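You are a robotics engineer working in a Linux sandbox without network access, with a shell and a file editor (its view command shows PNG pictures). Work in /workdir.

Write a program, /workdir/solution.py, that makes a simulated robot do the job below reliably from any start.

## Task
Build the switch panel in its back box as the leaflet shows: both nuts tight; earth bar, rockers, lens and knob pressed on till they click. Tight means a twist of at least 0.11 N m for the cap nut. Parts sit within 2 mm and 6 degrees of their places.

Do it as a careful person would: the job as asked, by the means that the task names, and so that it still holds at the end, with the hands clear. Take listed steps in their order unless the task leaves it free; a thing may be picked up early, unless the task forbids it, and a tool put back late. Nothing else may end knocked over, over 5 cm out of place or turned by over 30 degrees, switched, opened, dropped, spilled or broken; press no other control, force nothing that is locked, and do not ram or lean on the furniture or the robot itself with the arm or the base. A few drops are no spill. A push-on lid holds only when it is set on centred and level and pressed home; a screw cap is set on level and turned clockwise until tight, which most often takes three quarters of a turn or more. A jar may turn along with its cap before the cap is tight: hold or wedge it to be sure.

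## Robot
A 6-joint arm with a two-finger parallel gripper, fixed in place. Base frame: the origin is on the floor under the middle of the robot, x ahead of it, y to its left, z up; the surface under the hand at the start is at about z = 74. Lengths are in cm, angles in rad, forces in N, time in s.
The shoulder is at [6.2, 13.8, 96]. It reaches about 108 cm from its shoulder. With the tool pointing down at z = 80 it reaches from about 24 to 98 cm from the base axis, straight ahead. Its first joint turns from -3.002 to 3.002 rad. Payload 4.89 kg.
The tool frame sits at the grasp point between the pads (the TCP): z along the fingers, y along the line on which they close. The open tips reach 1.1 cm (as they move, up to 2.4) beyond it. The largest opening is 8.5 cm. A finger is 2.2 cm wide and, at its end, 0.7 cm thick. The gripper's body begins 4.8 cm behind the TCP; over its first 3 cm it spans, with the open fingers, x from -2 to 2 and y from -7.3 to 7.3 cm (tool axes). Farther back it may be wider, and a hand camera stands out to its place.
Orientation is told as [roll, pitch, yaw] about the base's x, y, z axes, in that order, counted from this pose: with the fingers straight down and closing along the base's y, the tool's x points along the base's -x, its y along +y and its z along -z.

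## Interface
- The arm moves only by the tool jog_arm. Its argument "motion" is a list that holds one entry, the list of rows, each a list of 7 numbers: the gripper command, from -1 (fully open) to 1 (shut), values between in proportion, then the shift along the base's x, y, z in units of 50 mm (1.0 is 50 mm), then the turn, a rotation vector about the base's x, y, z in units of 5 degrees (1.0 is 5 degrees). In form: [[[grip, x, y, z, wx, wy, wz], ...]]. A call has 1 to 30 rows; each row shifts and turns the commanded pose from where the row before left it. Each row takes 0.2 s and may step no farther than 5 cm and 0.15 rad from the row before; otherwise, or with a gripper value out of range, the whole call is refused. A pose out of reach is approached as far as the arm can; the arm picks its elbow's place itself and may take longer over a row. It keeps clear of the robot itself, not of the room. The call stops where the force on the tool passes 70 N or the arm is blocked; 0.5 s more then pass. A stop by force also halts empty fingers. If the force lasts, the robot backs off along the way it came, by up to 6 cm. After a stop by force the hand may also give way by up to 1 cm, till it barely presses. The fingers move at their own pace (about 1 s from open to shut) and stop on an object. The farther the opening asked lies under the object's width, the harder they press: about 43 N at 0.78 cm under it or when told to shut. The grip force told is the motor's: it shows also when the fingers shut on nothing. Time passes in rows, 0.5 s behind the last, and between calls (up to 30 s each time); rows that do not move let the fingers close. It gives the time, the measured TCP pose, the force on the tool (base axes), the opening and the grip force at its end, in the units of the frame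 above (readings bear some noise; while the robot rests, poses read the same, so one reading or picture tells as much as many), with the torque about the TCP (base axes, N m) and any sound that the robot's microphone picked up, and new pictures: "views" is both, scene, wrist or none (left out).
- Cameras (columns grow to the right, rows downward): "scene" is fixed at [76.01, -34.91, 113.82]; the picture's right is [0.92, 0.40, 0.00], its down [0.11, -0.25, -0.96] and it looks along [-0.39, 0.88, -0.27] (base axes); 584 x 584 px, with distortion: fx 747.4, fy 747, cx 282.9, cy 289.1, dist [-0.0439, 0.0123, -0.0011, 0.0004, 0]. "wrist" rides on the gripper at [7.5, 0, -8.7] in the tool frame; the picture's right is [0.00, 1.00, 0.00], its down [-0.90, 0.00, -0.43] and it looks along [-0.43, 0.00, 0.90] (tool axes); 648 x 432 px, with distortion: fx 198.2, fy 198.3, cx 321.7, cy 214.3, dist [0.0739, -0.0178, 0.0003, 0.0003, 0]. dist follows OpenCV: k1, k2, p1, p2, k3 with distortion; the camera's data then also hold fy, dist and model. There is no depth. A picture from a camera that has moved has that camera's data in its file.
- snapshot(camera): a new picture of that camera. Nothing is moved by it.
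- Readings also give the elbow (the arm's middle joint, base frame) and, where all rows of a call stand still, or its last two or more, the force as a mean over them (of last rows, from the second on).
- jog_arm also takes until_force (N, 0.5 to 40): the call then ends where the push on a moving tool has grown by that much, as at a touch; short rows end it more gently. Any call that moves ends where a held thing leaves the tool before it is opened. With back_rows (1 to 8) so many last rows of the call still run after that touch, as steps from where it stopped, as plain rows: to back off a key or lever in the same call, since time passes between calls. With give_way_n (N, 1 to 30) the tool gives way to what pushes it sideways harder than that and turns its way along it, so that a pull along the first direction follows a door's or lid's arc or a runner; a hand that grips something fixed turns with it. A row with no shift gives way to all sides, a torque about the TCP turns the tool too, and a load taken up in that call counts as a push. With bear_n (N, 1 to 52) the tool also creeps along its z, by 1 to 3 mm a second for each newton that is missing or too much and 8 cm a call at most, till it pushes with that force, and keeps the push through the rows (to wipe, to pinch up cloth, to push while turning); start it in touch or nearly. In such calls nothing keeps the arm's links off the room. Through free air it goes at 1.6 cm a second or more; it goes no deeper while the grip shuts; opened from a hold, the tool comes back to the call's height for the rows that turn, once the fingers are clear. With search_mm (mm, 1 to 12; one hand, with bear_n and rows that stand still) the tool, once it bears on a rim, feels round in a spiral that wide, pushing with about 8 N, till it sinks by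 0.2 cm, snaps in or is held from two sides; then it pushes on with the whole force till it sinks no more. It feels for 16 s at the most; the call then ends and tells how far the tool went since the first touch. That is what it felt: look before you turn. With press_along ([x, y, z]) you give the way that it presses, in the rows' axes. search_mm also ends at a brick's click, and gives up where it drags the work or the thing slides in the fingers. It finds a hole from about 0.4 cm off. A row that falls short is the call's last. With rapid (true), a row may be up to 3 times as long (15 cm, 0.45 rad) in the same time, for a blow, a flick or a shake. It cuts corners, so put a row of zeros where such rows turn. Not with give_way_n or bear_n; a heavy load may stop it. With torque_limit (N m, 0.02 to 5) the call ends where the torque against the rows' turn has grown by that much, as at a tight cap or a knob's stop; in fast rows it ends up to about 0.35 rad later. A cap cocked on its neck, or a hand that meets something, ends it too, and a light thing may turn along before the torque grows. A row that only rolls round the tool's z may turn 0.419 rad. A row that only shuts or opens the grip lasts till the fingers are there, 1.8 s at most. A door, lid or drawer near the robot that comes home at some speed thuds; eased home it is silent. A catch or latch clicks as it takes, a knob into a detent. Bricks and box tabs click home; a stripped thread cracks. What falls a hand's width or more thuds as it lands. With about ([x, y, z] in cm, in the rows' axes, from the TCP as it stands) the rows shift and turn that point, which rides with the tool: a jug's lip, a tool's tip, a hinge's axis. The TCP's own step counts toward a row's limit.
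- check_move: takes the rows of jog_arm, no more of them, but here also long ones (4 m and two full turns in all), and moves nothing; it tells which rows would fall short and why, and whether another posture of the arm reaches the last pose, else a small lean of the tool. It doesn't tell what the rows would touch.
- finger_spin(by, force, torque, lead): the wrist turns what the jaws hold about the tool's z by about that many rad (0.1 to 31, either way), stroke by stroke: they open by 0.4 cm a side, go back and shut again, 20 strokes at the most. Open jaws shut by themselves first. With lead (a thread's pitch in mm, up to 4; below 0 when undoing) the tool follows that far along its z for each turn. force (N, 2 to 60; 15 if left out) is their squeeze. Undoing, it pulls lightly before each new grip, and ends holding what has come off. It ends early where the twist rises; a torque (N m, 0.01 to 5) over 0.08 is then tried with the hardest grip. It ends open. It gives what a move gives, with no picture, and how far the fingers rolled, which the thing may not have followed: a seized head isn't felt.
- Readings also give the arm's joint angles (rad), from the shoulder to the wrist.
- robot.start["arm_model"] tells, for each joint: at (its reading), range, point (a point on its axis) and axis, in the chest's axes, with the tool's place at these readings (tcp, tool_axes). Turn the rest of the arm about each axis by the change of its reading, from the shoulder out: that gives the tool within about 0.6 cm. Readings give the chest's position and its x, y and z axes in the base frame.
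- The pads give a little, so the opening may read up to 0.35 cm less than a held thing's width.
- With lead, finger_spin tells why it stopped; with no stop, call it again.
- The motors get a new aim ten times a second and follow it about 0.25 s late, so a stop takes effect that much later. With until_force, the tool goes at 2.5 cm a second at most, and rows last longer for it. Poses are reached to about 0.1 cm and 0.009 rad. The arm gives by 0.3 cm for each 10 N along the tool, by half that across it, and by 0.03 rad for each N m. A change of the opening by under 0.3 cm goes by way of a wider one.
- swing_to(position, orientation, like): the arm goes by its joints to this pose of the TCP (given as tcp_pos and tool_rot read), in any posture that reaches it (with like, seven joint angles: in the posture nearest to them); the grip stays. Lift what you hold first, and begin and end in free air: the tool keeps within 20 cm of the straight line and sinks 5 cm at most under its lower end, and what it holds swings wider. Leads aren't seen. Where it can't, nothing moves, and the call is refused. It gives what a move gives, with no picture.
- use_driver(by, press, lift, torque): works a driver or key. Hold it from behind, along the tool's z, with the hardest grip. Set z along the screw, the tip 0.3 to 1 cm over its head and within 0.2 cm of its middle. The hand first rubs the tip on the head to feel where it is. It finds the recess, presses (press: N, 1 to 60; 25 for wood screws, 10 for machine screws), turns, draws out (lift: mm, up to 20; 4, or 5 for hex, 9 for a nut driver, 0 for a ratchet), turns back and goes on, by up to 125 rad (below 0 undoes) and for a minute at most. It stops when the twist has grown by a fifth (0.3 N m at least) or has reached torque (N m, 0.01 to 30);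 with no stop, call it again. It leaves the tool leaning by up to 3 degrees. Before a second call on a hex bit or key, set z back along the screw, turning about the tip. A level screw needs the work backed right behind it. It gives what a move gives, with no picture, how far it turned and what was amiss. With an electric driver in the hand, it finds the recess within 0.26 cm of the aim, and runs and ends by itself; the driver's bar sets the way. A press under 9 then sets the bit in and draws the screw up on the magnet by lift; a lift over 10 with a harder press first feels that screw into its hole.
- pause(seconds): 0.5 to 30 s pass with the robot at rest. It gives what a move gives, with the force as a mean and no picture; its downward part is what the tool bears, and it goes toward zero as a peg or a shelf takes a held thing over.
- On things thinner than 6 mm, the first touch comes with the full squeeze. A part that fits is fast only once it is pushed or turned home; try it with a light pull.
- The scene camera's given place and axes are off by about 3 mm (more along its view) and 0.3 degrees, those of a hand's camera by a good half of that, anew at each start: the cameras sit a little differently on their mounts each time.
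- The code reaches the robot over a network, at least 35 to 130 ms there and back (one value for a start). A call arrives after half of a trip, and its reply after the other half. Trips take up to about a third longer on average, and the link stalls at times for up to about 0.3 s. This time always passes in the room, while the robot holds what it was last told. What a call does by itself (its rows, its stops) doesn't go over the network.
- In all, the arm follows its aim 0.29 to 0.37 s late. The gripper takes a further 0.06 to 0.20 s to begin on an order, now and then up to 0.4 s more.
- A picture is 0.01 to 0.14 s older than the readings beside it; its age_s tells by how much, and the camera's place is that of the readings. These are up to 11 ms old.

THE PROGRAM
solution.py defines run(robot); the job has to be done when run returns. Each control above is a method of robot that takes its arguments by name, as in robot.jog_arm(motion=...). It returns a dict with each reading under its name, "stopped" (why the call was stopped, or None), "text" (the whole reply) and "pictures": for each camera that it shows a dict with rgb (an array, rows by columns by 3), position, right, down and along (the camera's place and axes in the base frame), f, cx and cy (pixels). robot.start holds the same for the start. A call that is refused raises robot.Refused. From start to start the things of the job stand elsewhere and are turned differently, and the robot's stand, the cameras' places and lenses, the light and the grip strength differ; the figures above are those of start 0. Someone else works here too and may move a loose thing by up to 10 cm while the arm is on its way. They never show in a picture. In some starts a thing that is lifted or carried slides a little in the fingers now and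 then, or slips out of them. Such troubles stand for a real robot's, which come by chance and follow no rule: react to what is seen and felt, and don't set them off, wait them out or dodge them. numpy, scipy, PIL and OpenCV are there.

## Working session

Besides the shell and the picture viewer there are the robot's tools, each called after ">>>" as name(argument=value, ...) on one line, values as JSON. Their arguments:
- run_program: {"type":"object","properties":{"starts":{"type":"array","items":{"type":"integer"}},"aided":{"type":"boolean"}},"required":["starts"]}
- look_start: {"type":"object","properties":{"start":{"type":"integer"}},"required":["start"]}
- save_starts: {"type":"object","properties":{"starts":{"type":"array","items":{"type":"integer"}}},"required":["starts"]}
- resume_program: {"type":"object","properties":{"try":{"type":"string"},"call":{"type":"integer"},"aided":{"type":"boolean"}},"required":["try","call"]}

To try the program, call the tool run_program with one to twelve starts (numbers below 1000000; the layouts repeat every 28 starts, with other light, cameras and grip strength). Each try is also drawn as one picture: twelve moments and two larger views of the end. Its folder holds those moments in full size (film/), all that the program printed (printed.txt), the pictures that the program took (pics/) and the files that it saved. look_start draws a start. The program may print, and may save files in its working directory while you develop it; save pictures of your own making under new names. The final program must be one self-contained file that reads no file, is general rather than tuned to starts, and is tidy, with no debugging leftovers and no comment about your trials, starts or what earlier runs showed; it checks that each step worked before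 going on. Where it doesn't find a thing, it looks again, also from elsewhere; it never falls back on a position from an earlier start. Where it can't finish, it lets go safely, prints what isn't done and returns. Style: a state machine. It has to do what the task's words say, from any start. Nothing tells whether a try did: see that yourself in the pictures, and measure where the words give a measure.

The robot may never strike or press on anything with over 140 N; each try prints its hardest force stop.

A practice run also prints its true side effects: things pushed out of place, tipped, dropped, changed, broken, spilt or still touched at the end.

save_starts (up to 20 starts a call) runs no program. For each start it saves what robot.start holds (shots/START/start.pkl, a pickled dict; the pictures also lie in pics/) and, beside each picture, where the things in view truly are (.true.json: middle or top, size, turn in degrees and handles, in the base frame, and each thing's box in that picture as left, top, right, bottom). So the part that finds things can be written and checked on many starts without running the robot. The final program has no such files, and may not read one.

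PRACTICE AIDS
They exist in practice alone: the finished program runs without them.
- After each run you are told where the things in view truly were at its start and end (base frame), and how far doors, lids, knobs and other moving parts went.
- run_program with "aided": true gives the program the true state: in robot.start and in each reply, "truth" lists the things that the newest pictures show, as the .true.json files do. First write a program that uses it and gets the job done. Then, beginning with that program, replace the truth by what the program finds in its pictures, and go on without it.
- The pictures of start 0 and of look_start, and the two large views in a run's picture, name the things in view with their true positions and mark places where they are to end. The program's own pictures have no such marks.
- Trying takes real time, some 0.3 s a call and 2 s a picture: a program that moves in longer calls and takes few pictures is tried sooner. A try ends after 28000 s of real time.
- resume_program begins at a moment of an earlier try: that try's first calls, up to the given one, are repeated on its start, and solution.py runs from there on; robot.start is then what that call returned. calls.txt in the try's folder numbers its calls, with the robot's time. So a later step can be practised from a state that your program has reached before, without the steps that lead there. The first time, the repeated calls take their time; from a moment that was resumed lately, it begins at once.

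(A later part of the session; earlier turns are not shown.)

>>> run_program(starts=[206,208,209,212,213,214], aided=true)

```text
start 206: the program ran to its end; ended at 1346 s after 538 calls; force stops 0; side effects: none; picture: runs/030_start206/film.png
truly, at the start (base frame, cm): module grid middle [18.7, 61.4, 74.4], turned 135.0 degrees; lamp module middle [10.9, 96.3, 76.1], turned -78.0 degrees; switch module middle [3.0, 71.0, 75.7], turned -145.0 degrees; switch module middle [11.9, 87.2, 75.7], turned 106.0 degrees; switch module middle [12.2, 76.9, 75.7], turned -152.0 degrees; dimmer module middle [27.1, 86.9, 76.2], turned 87.0 degrees; outlet module middle [-1.1, 83.3, 75.7], turned 49.0 degrees; cover plate middle [36.7, 75.4, 74.4], turned -45.0 degrees; earth bar middle [42.5, 36.7, 74.7], turned 163.0 degrees; cap nut middle [24.6, 64.4, 74.8], turned -3.0 degrees; cap nut middle [54.9, 53.7, 74.8], turned 51.0 degrees; rocker middle [32.5, 48.7, 74.7], turned -21.0 degrees; rocker middle [50.1, 57.2, 74.7], turned -29.0 degrees; rocker middle [50.4, 50.1, 74.7], turned -77.0 degrees; lamp lens middle [19.4, 51.5, 74.6], turned -28.0 degrees; dimmer knob middle [36.1, 52.2, 74.7], turned -154.0 degrees
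truly, at the end (base frame, cm): module grid middle [28.6, 68.3, 78.4], turned 135.0 degrees; lamp module middle [24.0, 72.9, 78.8], turned -45.0 degrees; switch module middle [25.8, 71.1, 78.4], turned -45.0 degrees; switch module middle [27.7, 69.2, 78.4], turned 135.0 degrees; switch module middle [29.6, 67.4, 78.4], turned -45.0 degrees; dimmer module middle [31.4, 65.5, 78.9], turned 135.0 degrees; outlet module middle [33.2, 63.7, 78.4], turned 135.0 degrees; cover plate middle [28.6, 68.4, 79.2], turned -45.0 degrees; earth bar middle [42.5, 36.7, 74.7], turned 163.0 degrees; cap nut middle [21.8, 75.1, 80.4], turned 174.0 degrees; cap nut middle [35.4, 61.5, 80.4], turned -32.0 degrees; rocker middle [32.5, 48.7, 74.7], turned -21.0 degrees; rocker middle [50.1, 57.2, 74.7], turned -29.0 degrees; rocker middle [50.4, 50.1, 74.7], turned -77.0 degrees; lamp lens middle [19.4, 51.5, 74.6], turned -28.0 degrees; dimmer knob middle [36.1, 52.2, 74.7], turned -154.0 degrees
  [535] choose -> WITHDRAW
  [538] withdraw -> DONE
The panel is built.
                                                                                                                                                                                                                                                                                                                                                                                                                                                                                                                                                                                                                                                                                                                                                                                                                                                                                                                                                                                                                                                                                                                                                                                                                                                                                                                                                                                     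                                                                                                                                                                                                                                                                                                                                                                                                                                                                                                                                                                                                                                                                                                                                                                                                                                                                                                                                                                                                                                                                                                           
calls 538 real 1718 cpu 42

start 208: the program ran to its end; ended at 993 s after 429 calls; force stops 0; side effects: none; picture: runs/030_start208/film.png
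truly, at the start (base frame, cm): module grid middle [39.8, 48.1, 74.4], turned 138.0 degrees; lamp module middle [54.8, 49.4, 76.1], turned -44.0 degrees; switch module middle [27.2, 80.0, 75.7], turned 149.0 degrees; switch module middle [24.2, 91.0, 75.7], turned 53.0 degrees; switch module middle [24.3, 63.5, 75.7], turned 104.0 degrees; dimmer module middle [38.6, 80.7, 76.2], turned 73.0 degrees; outlet module middle [17.6, 76.3, 75.7], turned -81.0 degrees; cover plate middle [50.4, 68.2, 74.4], turned -50.0 degrees; earth bar middle [64.8, 36.7, 74.7], turned -16.0 degrees; cap nut middle [29.5, 71.2, 74.8], turned -120.0 degrees; cap nut middle [59.5, 57.3, 74.8], turned -113.0 degrees; rocker middle [45.8, 31.6, 74.7], turned 180.0 degrees; rocker middle [60.3, 41.9, 74.7], turned 154.0 degrees; rocker middle [69.9, 43.1, 74.7], turned 42.0 degrees; lamp lens middle [67.4, 51.6, 74.6], turned -87.0 degrees; dimmer knob middle [50.9, 37.2, 74.7], turned 120.0 degrees
truly, at the end (base frame, cm): module grid middle [42.8, 61.2, 78.4], turned -45.0 degrees; lamp module middle [38.2, 65.8, 78.8], turned 135.0 degrees; switch module middle [41.9, 62.1, 78.4], turned 135.0 degrees; switch module middle [43.7, 60.2, 78.4], turned 135.0 degrees; switch module middle [40.0, 63.9, 78.4], turned 135.0 degrees; dimmer module middle [45.5, 58.4, 78.9], turned -45.0 degrees; outlet module middle [47.4, 56.6, 78.4], turned 135.0 degrees; cover plate middle [42.9, 61.1, 79.2], turned -45.0 degrees; earth bar middle [64.8, 36.7, 74.7], turned -16.0 degrees; cap nut middle [36.1, 68.0, 80.4], turned -95.0 degrees; cap nut middle [43.1, 67.9, 74.7], turned 56.0 degrees; rocker middle [45.8, 31.6, 74.7], turned 180.0 degrees; rocker middle [60.3, 41.9, 74.7], turned 154.0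 degrees; rocker middle [69.9, 43.1, 74.7], turned 42.0 degrees; lamp lens middle [67.4, 51.6, 74.6], turned -87.0 degrees; dimmer knob middle [50.9, 37.2, 74.7], turned 120.0 degrees
.
  [428] choose -> SURVEY
  [429] give_up -> DONE
Not fitted: cap nut.
                                                                                                                                                                                                                                                                                                                                                                                                                                                                                                                                                                                                                                                                                                                                                                                                                                                                                                                                                                                                                                                                                                                                                                                                                                                                                                                                                                                                                                                                                                                                                                                                                                                                                                                                                                                                                                                                                                                                                                                                                                                                                                                                                                                                                                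                                                                                                                                                                                                                                                                
calls 429 real 1284 cpu 45

start 209: the program ran to its end; ended at 1014 s after 346 calls; force stops 0; side effects: none; picture: runs/030_start209/film.png
truly, at the start (base frame, cm): module grid middle [28.7, 60.3, 74.4], turned -56.0 degrees; lamp module middle [21.7, 81.7, 76.1], turned -64.0 degrees; switch module middle [24.5, 93.6, 75.7], turned -137.0 degrees; switch module middle [18.7, 75.5, 75.7], turned -91.0 degrees; switch module middle [15.6, 85.0, 75.7], turned -153.0 degrees; dimmer module middle [28.8, 86.2, 76.2], turned 53.0 degrees; outlet module middle [12.6, 67.3, 75.7], turned 119.0 degrees; cover plate middle [46.8, 72.3, 74.4], turned -46.0 degrees; earth bar middle [57.2, 53.5, 74.7], turned 156.0 degrees; cap nut middle [51.2, 39.0, 74.8], turned 49.0 degrees; cap nut middle [46.7, 64.6, 74.8], turned 132.0 degrees; rocker middle [27.8, 79.9, 74.7], turned 176.0 degrees; rocker middle [39.4, 49.6, 74.7], turned -167.0 degrees; rocker middle [66.0, 40.6, 74.7], turned -86.0 degrees; lamp lens middle [33.6, 83.4, 74.6], turned 15.0 degrees; dimmer knob middle [73.2, 60.3, 74.7], turned 85.0 degrees
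truly, at the end (base frame, cm): module grid middle [39.2, 64.8, 78.4], turned -45.0 degrees; lamp module middle [34.7, 69.4, 78.8], turned -45.0 degrees; switch module middle [40.1, 63.8, 78.4], turned -45.0 degrees; switch module middle [38.3, 65.7, 78.4], turned -45.0 degrees; switch module middle [36.5, 67.6, 78.4], turned -45.0 degrees; dimmer module middle [41.9, 62.0, 78.9], turned 135.0 degrees; outlet module middle [43.8, 60.1, 78.4], turned 135.0 degrees; cover plate middle [39.3, 64.8, 79.2], turned -45.0 degrees; earth bar middle [57.2, 53.5, 74.7], turned 156.0 degrees; cap nut middle [32.5, 71.5, 80.4], turned 134.0 degrees; cap nut middle [46.0, 57.9, 80.4], turned -34.0 degrees; rocker middle [27.8, 79.9, 74.7], turned 176.0 degrees; rocker middle [39.4, 49.6, 74.7], turned -167.0 degrees; rocker middle [66.0, 40.6, 74.7], turned -86.0 degrees; lamp lens middle [33.6, 83.4, 74.6], turned 15.0 degrees; dimmer knob middle [73.2, 60.3, 74.7], turned 85.0 degrees
truly, parts that move: door lever turns from 0 (shut) to 40 (open) degrees: -0 at the start, -0 to -0 on the way, -0 at the end
  [343] choose -> WITHDRAW
  [346] withdraw -> DONE
The panel is built.
                                                                                                                                                                                                                                                                                                                                                                                                                                                                                                                                                                                                                                                                                                                                                                                                                                                                                                                                                                                                                                                                                                                                                                                                                                                      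                                                                                                                                                                                                                                                                                                                                                                                                                                                                                                                                                                                                                                                                                                                                                                                                                                                                                                                                                                                                                                                                                                                                                                                                                                          
calls 346 real 1330 cpu 34

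start 212: the program ran to its end; ended at 1590 s after 644 calls; force stops 0; side effects: none; picture: runs/030_start212/film.png
truly, at the start (base frame, cm): module grid middle [30.1, 49.4, 74.4], turned -50.0 degrees; lamp module middle [15.8, 71.0, 76.1], turned 17.0 degrees; switch module middle [7.9, 82.9, 75.7], turned 44.0 degrees; switch module middle [8.9, 75.9, 75.7], turned 156.0 degrees; switch module middle [-1.5, 73.7, 75.7], turned -107.0 degrees; dimmer module middle [9.9, 66.1, 76.2], turned -107.0 degrees; outlet module middle [3.0, 69.4, 75.7], turned 149.0 degrees; cover plate middle [40.2, 69.8, 74.4], turned 135.0 degrees; earth bar middle [62.3, 47.6, 74.7], turned 45.0 degrees; cap nut middle [49.1, 57.9, 74.8], turned -139.0 degrees; cap nut middle [42.0, 47.1, 74.8], turned 118.0 degrees; rocker middle [42.7, 34.9, 74.7], turned 122.0 degrees; rocker middle [49.8, 40.4, 74.7], turned 73.0 degrees; rocker middle [25.2, 43.8, 74.7], turned -162.0 degrees; lamp lens middle [18.4, 61.6, 74.6], turned -157.0 degrees; dimmer knob middle [45.5, 44.0, 74.7], turned 59.0 degrees
truly, at the end (base frame, cm): module grid middle [32.2, 64.7, 78.4], turned -45.0 degrees; lamp module middle [27.7, 69.4, 78.8], turned 135.0 degrees; switch module middle [29.5, 67.5, 78.4], turned 134.0 degrees; switch module middle [33.2, 63.8, 78.4], turned 135.0 degrees; switch module middle [31.3, 65.7, 78.4], turned -45.0 degrees; dimmer module middle [34.9, 61.9, 78.9], turned -45.0 degrees; outlet module middle [36.8, 60.1, 78.4], turned 135.0 degrees; cover plate middle [32.2, 64.7, 79.2], turned -45.0 degrees; earth bar middle [62.3, 47.6, 74.7], turned 45.0 degrees; cap nut middle [25.4, 71.5, 80.4], turned -87.0 degrees; cap nut middle [39.0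, 57.9, 80.4], turned 176.0 degrees; rocker middle [42.7, 34.9, 74.7], turned 122.0 degrees; rocker middle [49.8, 40.4, 74.7], turned 73.0 degrees; rocker middle [25.2, 43.8, 74.7], turned -162.0 degrees; lamp lens middle [18.4, 61.6, 74.6], turned -157.0 degrees; dimmer knob middle [45.5, 44.0, 74.7], turned 59.0 degrees
  [641] choose -> WITHDRAW
  [644] withdraw -> DONE
The panel is built.
                                                                                                                                                                                                                                                                                                                                                                                                                                                                                                                                                                                                                                                                                                                                                                                                                                                                                                                                                                                                                                                                                                                                                                                                                                                                                                                                                                                                                                                                                                                                                                                                                                                                                                                                                                                                                                                                                                                                                                                                                                                                                    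                                                                                                                                                                                                                                                                                                                                                                                                            
calls 644 real 1944 cpu 50

start 213: the program ran to its end; ended at 1955 s after 857 calls; force stops 0; side effects: none; picture: runs/030_start213/film.png
truly, at the start (base frame, cm): module grid middle [25.7, 52.5, 74.4], turned -51.0 degrees; lamp module middle [1.4, 72.2, 76.1], turned -32.0 degrees; switch module middle [11.5, 72.1, 75.7], turned -96.0 degrees; switch module middle [11.4, 62.8, 75.7], turned 20.0 degrees; switch module middle [17.1, 78.3, 75.7], turned 95.0 degrees; dimmer module middle [-3.1, 77.1, 76.2], turned 6.0 degrees; outlet module middle [18.9, 96.6, 75.7], turned 33.0 degrees; cover plate middle [38.3, 70.8, 74.4], turned 136.0 degrees; earth bar middle [49.8, 34.2, 74.7], turned -117.0 degrees; cap nut middle [48.8, 50.2, 74.8], turned -144.0 degrees; cap nut middle [17.3, 50.7, 74.8], turned -83.0 degrees; rocker middle [52.5, 48.0, 74.7], turned 133.0 degrees; rocker middle [40.3, 37.8, 74.7], turned -151.0 degrees; rocker middle [43.2, 28.4, 74.7], turned -12.0 degrees; lamp lens middle [32.6, 55.8, 74.6], turned -125.0 degrees; dimmer knob middle [45.0, 52.8, 74.7], turned -71.0 degrees
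truly, at the end (base frame, cm): module grid middle [32.2, 64.7, 78.4], turned -45.0 degrees; lamp module middle [27.6, 69.2, 78.8], turned -45.0 degrees; switch module middle [31.3, 65.6, 78.4], turned -45.0 degrees; switch module middle [29.4, 67.4, 78.4], turned 136.0 degrees; switch module middle [33.1, 63.7, 78.4], turned 135.0 degrees; dimmer module middle [34.9, 61.9, 78.9], turned 135.0 degrees; outlet module middle [36.7, 60.1, 78.4], turned 135.0 degrees; cover plate middle [32.1, 64.7, 79.2], turned -45.0 degrees; earth bar middle [49.8, 34.2, 74.7], turned -117.0 degrees; cap nut middle [25.3, 71.5, 80.4], turned 179.0 degrees; cap nut middle [17.3, 50.7, 74.8], turned -83.0 degrees; rocker middle [52.5, 48.0, 74.7], turned 133.0 degrees; rocker middle [40.3, 37.8, 74.7], turned -151.0 degrees; rocker middle [43.2, 28.4, 74.7], turned -12.0 degrees; lamp lens middle [32.6, 55.8, 74.6], turned -125.0 degrees; dimmer knob middle [44.2, 51.1, 74.7], turned -70.0 degrees
[ -0.6 -20.4   0.8] d 27.1
  [857] give_up -> DONE
Not fitted: cap nut.
                                                                                                                                                                                                                                                                                                                                                                                                                                                                                                                                                                                                                                                                                                                                                                                                                                                                                                                                                                                                                                                                                                                                                                                                                                                                                                                                                                                   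                                                                                                                                                                                                                                                                                                                                                                                                                                                                                                                                                                                                                                                                                                                                                                                                                                                                                                                                                                                                                                                                                                             
calls 857 real 1998 cpu 62

start 214: the program ran to its end; ended at 1563 s after 643 calls; force stops 0; side effects: none; picture: runs/030_start214/film.png
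truly, at the start (base frame, cm): module grid middle [23.2, 59.5, 74.4], turned -44.0 degrees; lamp module middle [23.2, 83.1, 76.1], turned -63.0 degrees; switch module middle [10.7, 70.1, 75.7], turned 98.0 degrees; switch module middle [2.0, 74.2, 75.7], turned -45.0 degrees; switch module middle [15.7, 85.7, 75.7], turned -74.0 degrees; dimmer module middle [17.4, 74.6, 76.2], turned 44.0 degrees; outlet module middle [4.8, 90.6, 75.7], turned 87.0 degrees; cover plate middle [36.4, 74.0, 74.4], turned -47.0 degrees; earth bar middle [42.2, 38.6, 74.7], turned 179.0 degrees; cap nut middle [30.8, 42.9, 74.8], turned -32.0 degrees; cap nut middle [48.1, 48.7, 74.8], turned -104.0 degrees; rocker middle [55.0, 57.2, 74.7], turned 121.0 degrees; rocker middle [57.5, 41.1, 74.7], turned -24.0 degrees; rocker middle [50.6, 42.1, 74.7], turned 10.0 degrees; lamp lens middle [43.8, 27.4, 74.6], turned -129.0 degrees; dimmer knob middle [52.2, 61.9, 74.7], turned 139.0 degrees
truly, at the end (base frame, cm): module grid middle [32.2, 64.7, 78.4], turned -45.0 degrees; lamp module middle [27.6, 69.3, 78.8], turned -45.0 degrees; switch module middle [31.3, 65.6, 78.4], turned 135.0 degrees; switch module middle [29.4, 67.4, 78.4], turned -45.0 degrees; switch module middle [33.1, 63.8, 78.4], turned -45.0 degrees; dimmer module middle [35.0, 61.9, 78.9], turned 135.0 degrees; outlet module middle [36.8, 60.1, 78.4], turned 135.0 degrees; cover plate middle [32.3, 64.7, 79.2], turned 135.0 degrees; earth bar middle [42.2, 38.6, 74.7], turned 179.0 degrees; cap nut middle [25.4, 71.5, 80.4], turned -121.0 degrees; cap nut middle [39.0, 57.9, 80.4], turned -137.0 degrees; rocker middle [55.0, 57.2, 74.7], turned 121.0 degrees; rocker middle [57.5, 41.1, 74.7], turned -24.0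 degrees; rocker middle [50.6, 42.1, 74.7], turned 10.0 degrees; lamp lens middle [43.8, 27.4, 74.6], turned -129.0 degrees; dimmer knob middle [52.2, 61.9, 74.7], turned 139.0 degrees
  [640] choose -> WITHDRAW
  [643] withdraw -> DONE
The panel is built.
                                                                                                                                                                                                                                                                                                                                                                                                                                                                                                                                                                                                                                                                                                                                                                                                                                                                                                                                                                                                                                                                                                                                                                                                                                                                                                                                                                                                                                                                                                                                                                                                                                                                                                                                                                                                                                                                                                                                                                                                                                                                                                                                                                                                                               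                                                                                                                                                                                                                                                                 
calls 643 real 1922 cpu 46
```

```bash
cd /workdir && cp safe_026.py solution.py; for s in 208 213; do echo "=== $s"; grep -v '^ *$' runs/030_start$s/printed.txt | awk '/cap nut @/{f=1} f' | grep -v "^   over\|^   touch\|^   held\|grasp -> CARRY" | cut -c1-170 | head -120; done
```

```text
=== 208
[220] t443 cap nut @[14.5  9.2] fit 3.1
DROP far 3.7
   LOST at [-6.3  1.9  8. ] from [14.5  9.2  0. ]
The cap nut slipped out of the fingers.
  [235] carry -> SEARCH
   lump 0.00 [0.6 0.6 3. ] at [-4.4  5.1  0. ] yaw 135 | true tilt 87 at [-4.6  5.   0.7] d 3.5
  [248] search -> CHOOSE
   examined 90 0.43 moved 0.0 | true tilt 87 at [-4.6  5.   0.7] d 0.1
[259] t520 cap nut @[-16.5  -2.2] fit 3.1
DROP on 0
   LOST at [-9.7  0.   7. ] from [-16.6  -2.2   0. ]
The cap nut slipped out of the fingers.
  [277] carry -> SEARCH
   lump 0.00 [0.7 0.7 1.6] at [-9.6  0.   6. ] yaw 0 | true tilt 0 at [-9.6 -0.1  6.9] d 0.1
  [290] search -> CHOOSE
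[290] t575 cap nut @[-9.6  0. ] fit 3.1
  [300] grasp -> TIGHTEN
   spun 0.00 ['13.003'] left 0.28 off [-0.2   0.07] F[0.5, 0.5, 0.3]
   spun 0.00 ['13.003'] left 0.14 off [0.01 0.2 ] F[-0.5, 0.4, -0.3]
   [308] the twist at the wrist rose to the torque asked for F[1.4, -0.5, -0.8] w2.24 []
   spun 0.15 ['11.886'] left 0.23 off [-0.06  0.19] F[1.4, -0.5, -0.8]
   probe -0.05 left 1.06 off [-0.13  0.06] F[-0.1, -0.3, 1.3]
There is no room to take the cap nut.
  [315] choose -> SURVEY
box [42.84 61.15 74.  ] -44.97 mount [-0.07  0.29 -0.1 ] [ 0.1 -0.1  0.2] [('cap', 0.5)]
  [334] survey -> CHOOSE
   examined 90 0.44 moved 0.1 | true tilt 87 at [-4.6  5.   0.7] d 0.1
There is no room to take the cap nut.
  [344] choose -> SURVEY
box [42.84 61.15 74.  ] -44.97 mount [-0.07  0.29 -0.1 ] [ 0.1 -0.1  0.2] [('cap', 0.41)]
  [362] survey -> CHOOSE
   examined 90 0.49 moved 0.1 | true tilt 87 at [-4.6  5.   0.7] d 0.2
There is no room to take the cap nut.
  [372] choose -> SURVEY
box [42.84 61.15 74.  ] -44.97 mount [-0.07  0.29 -0.1 ] [ 0.1 -0.1  0.2] [('cap', 0.39)]
  [390] survey -> CHOOSE
   examined 90 0.40 moved 0.2 | true tilt 87 at [-4.6  5.   0.7] d 0.1
There is no room to take the cap nut.
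  [400] choose -> SURVEY
box [42.84 61.15 74.  ] -44.97 mount [-0.07  0.29 -0.1 ] [ 0.1 -0.1  0.2] [('cap', 0.55)]
  [418] survey -> CHOOSE
   examined 90 0.49 moved 0.1 | true tilt 87 at [-4.6  5.   0.7] d 0.1
There is no room to take the cap nut.
  [428] choose -> SURVEY
  [429] give_up -> DONE
Not fitted: cap nut.
calls 429 real 1284 cpu 45
=== 213
[228] t476 cap nut @[22.   1.4] fit 3.1
DROP near 0.8
   LOST at [-9.2 -0.2  7.1] from [22.1  1.5  0. ]
The cap nut slipped out of the fingers.
  [243] carry -> SEARCH
   lump 0.53 [0.7 0.7 1.6] at [-8.7 -0.7  5.7] yaw 45 | true tilt 90 at [-8.5 -0.5  6.4] d 0.8
  [256] search -> CHOOSE
[256] t534 cap nut @[-8.7 -0.7] MOVE w1.5 tilt 0.00 3.1
  [267] grasp -> SEARCH
   lump 0.52 [0.7 0.7 1.6] at [-8.7 -0.5  5.7] yaw 45 | true tilt 89 at [-8.6 -0.4  6.4] d 0.3
  [280] search -> CHOOSE
[280] t584 cap nut @[-8.7 -0.5] MOVE w1.5 tilt 0.00 3.1
  [289] grasp -> SEARCH
   lump 0.52 [0.7 0.7 1.6] at [-8.6 -0.3  5.7] yaw 45 | true tilt 88 at [-8.5 -0.3  6.3] d 0.2
  [302] search -> CHOOSE
[302] t629 cap nut @[-8.6 -0.3] MOVE w1.5 tilt 0.00 3.1
   examined 90 0.34 moved 0.1 | true tilt 87 at [-10.  -10.2   0.7] d 0.0
[329] t687 cap nut @[-10.1 -10.2] MOVE w1.5 tilt 0.00 3.1
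   examined 90 0.35 moved 0.0 | true tilt 87 at [-10.  -10.2   0.7] d 0.0
[357] t747 cap nut @[-10.  -10.2] RIGHT w1.5 tilt 0.71 3.1
   examined 0 0.54 moved 0.1 | true tilt 0 at [-9.8 -9.   0.8] d 0.1
[385] t807 cap nut @[-9.9 -9. ] fit 3.1
DROP far 3.0
   LOST at [-8.7  2.9  7.9] from [-9.9 -9.   0. ]
The cap nut slipped out of the fingers.
  [402] carry -> SEARCH
   lump 0.58 [0.7 0.7 1.6] at [-8.7  2.7  5.6] yaw 45 | true tilt 0 at [-8.6  2.9  6.4] d 0.1
  [415] search -> CHOOSE
[415] t866 cap nut @[-8.7  2.7] MOVE w1.5 tilt 0.00 3.1
   examined 0 0.61 moved 0.4 | true tilt 0 at [-10.3  10.1   0.8] d 0.4
[443] t927 cap nut @[-10.3  10.1] fit 3.1
   spun 0.00 ['13.003'] left 0.35 off [0.02 0.01] F[0.5, -0.4, 0.3]
   spun 0.00 ['13.003'] left 0.28 off [0.01 0.03] F[-0.7, 0.1, 0.5]
   [464] the twist at the wrist rose to the torque asked for F[-0.2, 0.4, 0.6] w2.23 []
   spun 0.15 ['11.694'] left 0.32 off [ 0.03 -0.01] F[-0.2, 0.4, 0.6]
   probe -0.06 left 1.12 off [0.   0.03] F[0.7, -1.1, 0.5]
There is no room to take the cap nut.
  [471] choose -> SURVEY
box [32.14 64.73 74.  ] -44.96 mount [-0.05  0.07  0.06] [ 0.2 -0.1 -0. ] [('cap', 0.44)]
  [490] survey -> CHOOSE
   examined 90 0.06 moved 0.8 | true tilt 0 at [ -0.6 -20.4   0.8] d 25.4
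  [500] examine -> SEARCH
   lump None | true tilt 0 at [ -0.6 -20.4   0.8] d 25.4
  [510] search -> CHOOSE
   examined 90 0.16 moved 0.1 | true tilt 0 at [ -0.6 -20.4   0.8] d 27.8
  [523] examine -> SEARCH
   lump None | true tilt 0 at [ -0.6 -20.4   0.8] d 27.8
  [536] search -> CHOOSE
   examined 90 0.16 moved 0.3 | true tilt 0 at [ -0.6 -20.4   0.8] d 27.9
  [549] examine -> SEARCH
   lump None | true tilt 0 at [ -0.6 -20.4   0.8] d 27.9
  [562] search -> CHOOSE
   examined 90 0.21 moved 0.1 | true tilt 0 at [ -0.6 -20.4   0.8] d 27.6
There is no room to take the cap nut.
  [575] choose -> SURVEY
box [32.14 64.73 74.  ] -44.96 mount [-0.05  0.07  0.06] [ 0.2 -0.1 -0. ] [('cap', 0.33)]
  [593] survey -> CHOOSE
   examined 90 0.16 moved 0.4 | true tilt 0 at [-9.6 -0.   6.4] d 26.9
[603] t1429 cap nut @[17.6  0.6] MOVE w1.6 tilt 0.00 3.2
  [606] approach -> CHOOSE
[606] t1436 cap nut @[17.7  0.8] MOVE w1.6 tilt 0.00 3.2
  [615] grasp -> CHOOSE
   examined 90 0.17 moved 0.5 | true tilt 0 at [-9.6 -0.   6.4] d 27.0
[628] t1478 cap nut @[17.7  0.5] RIGHT w1.5 tilt -0.86 3.1
  [631] approach -> CHOOSE
[631] t1486 cap nut @[17.7  0.5] RIGHT w1.5 tilt -0.86 3.1
  [634] approach -> CHOOSE
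[634] t1490 cap nut @[17.7  0.4] RIGHT w1.5 tilt -0.86 3.1
  [644] grasp -> CHOOSE
   examined 90 0.16 moved 0.2 | true tilt 0 at [ -0.6 -20.4   0.8] d 27.8
[658] t1541 cap nut @[17.7  0.3] RIGHT w1.5 tilt 0.71 3.1
  [668] grasp -> CHOOSE
   examined 90 0.18 moved 0.2 | true tilt 0 at [ -0.6 -20.4   0.8] d 27.5
[681] t1592 cap nut @[17.5  0.1] RIGHT w1.5 tilt -0.86 3.1
  [691] grasp -> CHOOSE
   examined 90 0.16 moved 0.1 | true tilt 0 at [ -0.6 -20.4   0.8] d 27.4
[705] t1644 cap nut @[17.4  0.1] MOVE w1.6 tilt 0.00 3.2
  [708] approach -> CHOOSE
[708] t1651 cap nut @[17.6  0.2] MOVE w1.6 tilt 0.00 3.2
  [711] approach -> CHOOSE
[711] t1654 cap nut @[17.4  0.3] MOVE w1.6 tilt 0.00 3.2
  [714] approach -> CHOOSE
[714] t1658 cap nut @[17.3  0.3] MOVE w1.6 tilt 0.00 3.2
  [717] approach -> CHOOSE
[717] t1662 cap nut @[17.3  0.4] MOVE w1.6 tilt 0.00 3.2
  [720] approach -> CHOOSE
[720] t1667 cap nut @[17.3  0.3] MOVE w1.6 tilt 0.00 3.2
  [723] approach -> CHOOSE
[723] t1671 cap nut @[17.1  0.3] MOVE w1.5 tilt 0.00 3.1
   examined 90 0.14 moved 0.2 | true tilt 0 at [ -0.6 -20.4   0.8] d 27.2
[750] t1722 cap nut @[17.2  0.1] RIGHT w1.5 tilt -0.86 3.1
  [760] grasp -> CHOOSE
   examined 90 0.15 moved 0.1 | true tilt 0 at [ -0.6 -20.4   0.8] d 27.0
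[774] t1775 cap nut @[17.1 -0.1] RIGHT w1.5 tilt -0.86 3.1
  [784] grasp -> CHOOSE
   examined 90 0.16 moved 0.1 | true tilt 0 at [ -0.6 -20.4   0.8] d 27.0
[798] t1828 cap nut @[17.2  0. ] RIGHT w1.5 tilt -0.86 3.1
  [808] grasp -> CHOOSE
   examined 90 0.16 moved 0.2 | true tilt 0 at [ -0.6 -20.4   0.8] d 27.1
[822] t1881 cap nut @[17.1  0.3] MOVE w1.6 tilt 0.00 3.2
  [825] approach -> CHOOSE
[825] t1887 cap nut @[17.2  0.3] MOVE w1.6 tilt 0.00 3.2
  [828] approach -> CHOOSE
[828] t1891 cap nut @[17.   0.3] MOVE w1.5 tilt 0.00 3.1
   examined 90 0.16 moved 0.2 | true tilt 0 at [ -0.6 -20.4   0.8] d 27.1
  [857] give_up -> DONE
Not fitted: cap nut.
calls 857 real 1998 cpu 62
```

```bash
cd /workdir && grep -v '^ *$' runs/030_start213/printed.txt | grep -v "^   over\|^   touch\|^   held\|^   pressed\|^   seat" | head -30 | cut -c1-400; cat src/e_plan.py
```

```text
  [3] locate -> SURVEY
box [32.14 64.73 74.  ] -44.96 mount [-0.05  0.07  0.06] [ 0.2 -0.1 -0. ] [('gri', 0.85), ('cov', 0.9), ('lam', 0.56), ('out', 0.5), ('swi', 0.73), ('swi', 0.71), ('swi', 0.68), ('dim', 0.32), ('ear', 0.64), ('roc', 0.93), ('roc', 0.78), ('roc', 0.76), ('len', 0.64), ('kno', 0.77), ('cap', 0.38), ('cap', 0.56)]
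  [33] survey -> CHOOSE
[33] t62 grid @[  4.1 -13.1] fit 7.4
[52] t123 switch @[-13.3 -16. ] fit 5.4
[71] t162 switch @[-19.9  -9.3] fit 5.4
[93] t204 switch @[-20.3  -1. ] fit 5.4
[114] t244 outlet @[-32.   13.2] MOVE w3.8 tilt 0.52 5.4
[129] t278 outlet @[-24.9   6.2] fit 5.4
[151] t320 dimmer @[-33.4 -16.4] fit 5.4
[172] t364 lamp @[-27.1 -16.4] fit 5.4
   [189] stopped in row 8: it sank and bears again, or is held from two sides F[-0.8, -0.2, 1.0] w3.81 []
   searched left -0.01 off [-0.08  0.  ] F[-0.8, -0.2, 1.0]
[192] t404 cover @[0.1 8.7] MOVE w0.9 tilt 0.00 2.5
[206] t434 cover @[-18.3  -1.3] fit 6.6
[228] t476 cap nut @[22.   1.4] fit 3.1
DROP near 0.8
   LOST at [-9.2 -0.2  7.1] from [22.1  1.5  0. ]
The cap nut slipped out of the fingers.
  [243] carry -> SEARCH
   lump 0.53 [0.7 0.7 1.6] at [-8.7 -0.7  5.7] yaw 45 | true tilt 90 at [-8.5 -0.5  6.4] d 0.8
  [256] search -> CHOOSE
[256] t534 cap nut @[-8.7 -0.7] MOVE w1.5 tilt 0.00 3.1
  [267] grasp -> SEARCH
   lump 0.52 [0.7 0.7 1.6] at [-8.7 -0.5  5.7] yaw 45 | true tilt 89 at [-8.6 -0.4  6.4] d 0.3
  [280] search -> CHOOSE
[280] t584 cap nut @[-8.7 -0.5] MOVE w1.5 tilt 0.00 3.1
  [289] grasp -> SEARCH
   lump 0.52 [0.7 0.7 1.6] at [-8.6 -0.3  5.7] yaw 45 | true tilt 88 at [-8.5 -0.3  6.3] d 0.2
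  [302] search -> CHOOSE

# ---------------------------------------------------------------- room to move

WALL = 99.0


class Bench:
    """The bench around the box: where its top is, and how high other things stand on and by it."""
    HALF = np.array([64.0, 44.0])
    COARSE, FINE = 0.4, 0.1

    def __init__(self, box, views, things, barred):
        self.back = inverse(box)
        self.barred = barred        # tool poses that the arm did not get to
        chart = Chart(box, *self.HALF, self.COARSE)
        top = np.max([chart.colour([view], ('bench',), 0.0, things)[0] for view in views], 0) > 0.5
        under = self._stamp(np.zeros(top.shape, np.float32), self.COARSE, things, 0.9, whole=True) > 0
        top = cv2.morphologyEx((top | under).astype(np.uint8), cv2.MORPH_OPEN, np.ones((3, 3), np.uint8))
        top = cv2.morphologyEx(top, cv2.MORPH_CLOSE, np.ones((3, 3), np.uint8))
        labels = cv2.connectedComponents(top, connectivity=4)[1]
        self.top = labels == np.bincount(labels[top > 0]).argmax()
        whole = cv2.morphologyEx(self.top.astype(np.uint8), cv2.MORPH_CLOSE, np.ones((25, 25)))
        self.whole = cv2.blur(whole.astype(np.float32), (5, 5))     # with what stands on it, fading at its edges
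        self.inside = cv2.distanceTransform(self.top.astype(np.uint8), cv2.DIST_L2, 3) * self.COARSE

        # What breaks the top is a low thing, unless it joins what stands at the back: then it is the
        # foot of a board that leans back, such as the leaflet. Where there is no top at all is a wall.
        behind_edge = np.logical_or.accumulate(self.top)
        labels = cv2.connectedComponents((behind_edge & ~self.top).astype(np.uint8))[1]
        board = np.logical_or.accumulate(np.isin(labels, labels[-1]) & (labels > 0))
        heights = np.where(board, 1.9 * self.COARSE * board.cumsum(0), 3.0 * (labels > 0)).astype(np.float32)
        heights = cv2.dilate(cv2.morphologyEx(heights, cv2.MORPH_CLOSE, np.ones((1, 15))), np.ones((1, 3)))
        heights[np.flatnonzero(self.top.sum(1) * self.COARSE > 6)[-1] - 1:] = WALL
        wall = self.top.sum(0) * self.COARSE < 10
        self.front = chart.y[np.median(self.top.argmax(0)[~wall]).astype(int), 0]
        self.ends = chart.x[0, ~wall][[0, -1]]
        heights[:, np.convolve(wall, np.ones(7), 'same') > 0] = WALL
        # Things may stand out from a wall in front of the bench, where no picture shows it.
        heights[(chart.y < self.front - 5) & (np.convolve(wall, np.ones(41), 'same') > 0)] = WALL
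        self.fixed = cv2.resize(heights, None, fx=4, fy=4, interpolation=cv2.INTER_NEAREST)

    def _cells(self, points, cell):
        return (apply(self.back, points)[..., :2] + self.HALF) / cell

    def _stamp(self, heights, cell, things, margin, whole=False):
        slabs = []
        for thing in things:
            for low, high in [thing.kind.shape.extent()] if whole else thing.kind.shape.bounds():
                points = apply(thing.pose, corners(low - margin, high + margin))
                slabs.append((points[:, 2].max() - margin - TABLE, points))
        for height, points in slabs:
            cells = cv2.convexHull(self._cells(points, cell).round().astype(np.int32))[:, 0]
            (left, top), (right, bottom) = cells.min(0).clip(0), cells.max(0) + 1
            window = heights[top:bottom, left:right]
            if window.size:
                np.maximum(window, cv2.fillConvexPoly(np.zeros_like(window), cells - (left, top), height), out=window)
        return heights

    def heights(self, things, margin):
        """The map of heights with these things on it, each grown sideways by the margin."""
        return self._stamp(self.fixed.copy(), self.FINE, things, margin)

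    def _read(self, image, points, cell):
        cells = self._cells(points, cell).round().astype(int).clip(0, np.array(image.shape[::-1]) - 1)
        return image[cells[..., 1], cells[..., 0]]

    def overlap(self, heights, points):
        """By how much points would have to rise to clear the map."""
        return (self._read(heights, points, self.FINE) + TABLE - points[:, 2]).max()

    def above(self, things, points):
        """Which of the points lie over the free top, and higher than these things."""
        heights = self._read(self.heights(things, 0.1), points, self.FINE)
        return (self.room(points) > 0.5) & (points[..., 2] > TABLE + heights)

    def perches(self, things, spot, radius):
        """Where near a spot the middle of a ball can rest on these things, no higher than on a stud."""
        points = Chart(flat(*spot[:2, 3], TABLE), 6, 6, 0.15).points(0)
        heights = self._read(self._stamp(0 * self.fixed, self.FINE, things, 0.0), points, self.FINE)
        square = radius ** 2 - ((0.16 * np.mgrid[-5:6, -5:6]) ** 2).sum(0)
        points[..., 2] += ndimage.grey_dilation(heights, footprint=square > 0, structure=np.sqrt(square.clip(0)))
        return points[(heights > 0.5) & (points[..., 2] < TABLE + NUT.entry + radius + 0.1)]

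    def room(self, points):
        """How far each point is from the nearest edge of the free top."""
        return self._read(self.inside, points, self.COARSE)

    def chart(self, *extent):
        """A chart for seeking things on the bench alone."""
        chart = Chart(*extent)
        chart.allowed = self._read(self.whole, chart.points(0), self.COARSE) > 0.1
        return chart

    def mark(self, view):
        ground = view.ground()
        view.floor = np.uint8(apply(self.back, ground)[..., 1] < self.front + 0.3)
        view.beyond = np.uint8(self._read(self.whole, ground, self.COARSE) < 0.7)
        return view

    def allows(self, tool, rise, spare):
        """Whether the arm can take a tool pose, and rise from it."""
        return (reachable(tool, spare) and reachable(raised(tool, rise), spare) and not
                any(apart(tool, bar) < 4 and np.linalg.norm(turn_between(tool, bar)) < 0.4 for bar in self.barred))

    def route(self, start, goal, points, things, gap, floor, hub):
        """Tool poses that rise and pass over everything by the gap, until they are over the goal; or None."""
        heights = self.heights(things, 1.2)
        heights = np.where(heights < WALL, heights, cv2.erode(heights, np.ones((11, 11))))
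        if apart(start, goal) > 2:      # a loose part may have been moved into the way
            heights = np.maximum(heights, floor)
        keep, take = start[:3, :3], goal[:3, :3]
        detours = [frame(goal[:3, 3], keep)], [frame(start[:3, 3], take)], [frame(hub, keep), frame(hub, take)]
        for stops in ([], *detours):
            path = [start]
            for stop in stops + [goal]:
                path += way(path[-1], stop)
            lifts = np.array([max(0.0, self.overlap(heights, with_wrist(pose, points)) + gap) for pose in path])
            order = np.arange(len(path))
            lifts = (lifts - 1.2 * (abs(order - order[:, None]) - 1).clip(0)).max(1)
            path = [raised(pose, lift) for pose, lift in zip(path, lifts)]
            if lifts.max() < 16 and all(reachable(pose, -0.4) for pose in path):
                return way(start, path[0], 1.0) + path[:1] + path
        return None


class Use(Enum):
    FIT = auto()
    MOVE = auto()
    RIGHT = auto()


@dataclass
class Hold:
    """A way to hold a part: a point on it, the turn of the fingers from its y, their height and their tilt."""
    use: Use
    width: float
    tips: float
    x: float = 0.0
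    y: float = 0.0
    yaw: float = 0.0
    tilt: float = 0.0
    slack: float = 0.0      # by how much the part may turn out to be narrower

    @property
    def least(self):
        return round(max(0.0, self.width - self.slack), 1)

    def tool(self, part):
        pose = tool_pose((self.x, self.y, self.tips + 1.1 * abs(np.sin(self.tilt))), self.yaw, self.tilt)
        pose[:3, 3] += pose[:3, 2] * (np.array([0.4, 0.4, 0.0]) - tip_length(self.width))
        return part @ pose


def useful_holds(kind):
    """Holds from which an upright part can be fitted, or a lying one turned toward upright."""
    yaws = np.arange(24) * np.pi / 12 if kind.round else (0.0, np.pi)
    if kind.vague:
        return []
    if not kind.lean:
        return [Hold(Use.FIT, kind.width, kind.tips, yaw=yaw) for yaw in yaws]
    swing, tips = kind.lean - kind.righted.lean, max(0.15, kind.height / 2 - 1.1)
    return [Hold(Use.RIGHT, kind.width, tips, yaw=side + flip, tilt=share * swing)
            for side in (yaws if kind.period == np.pi else (0.0,)) for flip, share in ((0, -0.55), (np.pi, 0.45))]


def moving_holds(kind, tilt):
    """Holds that are good enough to move a part to a better place."""
    slack = 1.6 if kind.vague else 0.9 if kind.lean else 0.0
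    if kind.round:
        levels, asides = (0.2,), (0, -0.5, 0.5)
        if kind.vague:
            levels, asides, slack = (0.2, 0.55, 0.9), (0, -0.4, 0.4, -0.7, 0.7), 0.4
        spots = [(kind.width, tips, aside * np.cos(yaw), aside * np.sin(yaw), yaw)
                 for tips, yaw, aside in product(levels, np.arange(12) * np.pi / 12, asides)]
    elif kind.upright in (GRID, COVER):
        end = 2.84 if kind.upright is COVER else 3.08       # from the opening to the plate's end
        spots = [(kind.width, x, 0, 0) for x in (0, -3, 3, -6, 6)]
        spots += [(end, side * (kind.face[0] - end / 2), 0, np.pi / 2) for side in (-1, 1)]
        if kind.upright is COVER:
            spots += [(0.9, x, y, 0) for x in (0, -4, 4) for y in (-2.44, 2.44)]
        levels, slack = ((0.15, 0.3), 0.6) if kind.vague else ((0.15,), 0.0)
        spots = [(width, tips, *rest) for tips in levels for width, *rest in spots if abs(tilt) < 0.3]
    else:
        half_x, half_y, height = kind.face
        if kind.vague:
            levels, yaws = np.unique((kind.tips + np.arange(-1.4, 0.3, 0.4)).clip(0.15)), (0, -0.25, 0.25)
        else:
            levels, yaws = [2.15 if height > 3 and not kind.lean else 0.2], (0,)
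        spots = [spot for tips, yaw, share in product(levels, yaws, (0, -0.6, 0.6)) for spot in (
            (kind.width, tips, share * half_x, 0, yaw), (2 * half_x, tips, 0, share * half_y, yaw + np.pi / 2))]
    return [Hold(Use.MOVE, round(width, 1), tips, x, y, yaw + flip, tilt, slack)
            for width, tips, x, y, yaw in spots for flip in (0, np.pi) if width < OPEN - 0.2]


def hover_height(kind, hold):
    return max(2.5, kind.face[2] + 2.2 - hold.tips)


def choose_hold(bench, part, others, holds, margins, spare=0.0):
    """The hold with the most room around it and the opening to go down with, or None."""
    def cost(hold, tool):
        askew = 0.0 if part.kind.round else abs(wrap(hold.yaw, np.pi / 2))
        high = 8 * hold.tips + 25 * max(0.0, hold.tips - part.kind.tips) if part.kind.vague else 0.0
        return abs(posture(tool)[2]) + 4 * np.hypot(hold.x, hold.y) + 12 * askew + high

    tools = [(hold, hold.tool(part.pose)) for hold in holds]
    tools = sorted(((hold, tool) for hold, tool in tools if bench.allows(tool, hover_height(part.kind, hold), spare)),
                   key=lambda pair: cost(*pair))
    for margin in margins if tools else ():
        heights = bench.heights(others, margin)
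        for play in (1.6, 0.8):
            for hold, tool in tools:
                opening = round(min(hold.width + play, OPEN), 1)
                if bench.overlap(heights, with_wrist(tool, hand_points(hold.least, hold.width, opening))) < -0.05:
                    return hold, opening
    return None


def choose_moving_hold(bench, part, others):
    cramped = part.kind.round and part.kind.vague       # a nut by its stud: a low hold is worth more than room
    for margins, tilt in product([(0.15,)] if cramped else [(1.0, 0.5), (0.2,)], (0.0, 0.26, 0.52, 0.78)):
        holds = moving_holds(part.kind, tilt) + (moving_holds(part.kind, -tilt) if tilt else [])
        choice = choose_hold(bench, part, others, holds, margins, spare=0.5)
        if choice:
            return choice
    return None


def parking_place(bench, part, tool, width, others, shunned):
    """The nearest free pose on the bench for the held part from which it can be taken up again to some use."""
    grip = inverse(part.pose) @ tool
    outline = skin(part.kind.shape.bounds(), 0.6)
    later = part.kind.upright if part.kind.vague else part.kind
    hand, holds = hand_points(width, round(width + 1.2, 1)), useful_holds(later)
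    grip = raised(grip, max(0.0, -apply(grip, hand)[:, 2].min()) + 0.3)     # the fingers may touch down first
    level = flat(*part.pose[:2, 3], TABLE, heading(tool) - heading(grip))
    steps = sorted(product(np.arange(-44, 45, 2.0), repeat=2), key=lambda step: np.hypot(*step))
    for space, edge, useful in ((2.5, 7.0, True), (1.0, 4.0, True), (0.8, 0.0, False)):
        heights = bench.heights(others, space + part.kind.vague)
        for step, yaw in product(steps, np.array([0, 1, -1, 2, -2, 3, -3, 4]) * np.pi / 4):
            place = flat(*step) @ level @ flat(0, 0, 0, yaw)
            if (apply(bench.back, place[:3, 3])[1] > bench.front + edge
                    and bench.room(apply(place, outline)).min() > space + 1
                    and bench.overlap(heights, apply(place, outline)) < 0.05
                    and all(apart(place, thing.pose) > 7 + thing.kind.face[0] + part.kind.face[0] for thing in shunned)
                    and bench.allows(place @ grip, 5, 3)
                    and bench.overlap(heights, with_wrist(place @ grip, hand)) < 0
                    and (not useful or choose_hold(bench, Thing(later, place), others, holds, (1.0,), 3))):
                return place
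    return None
```

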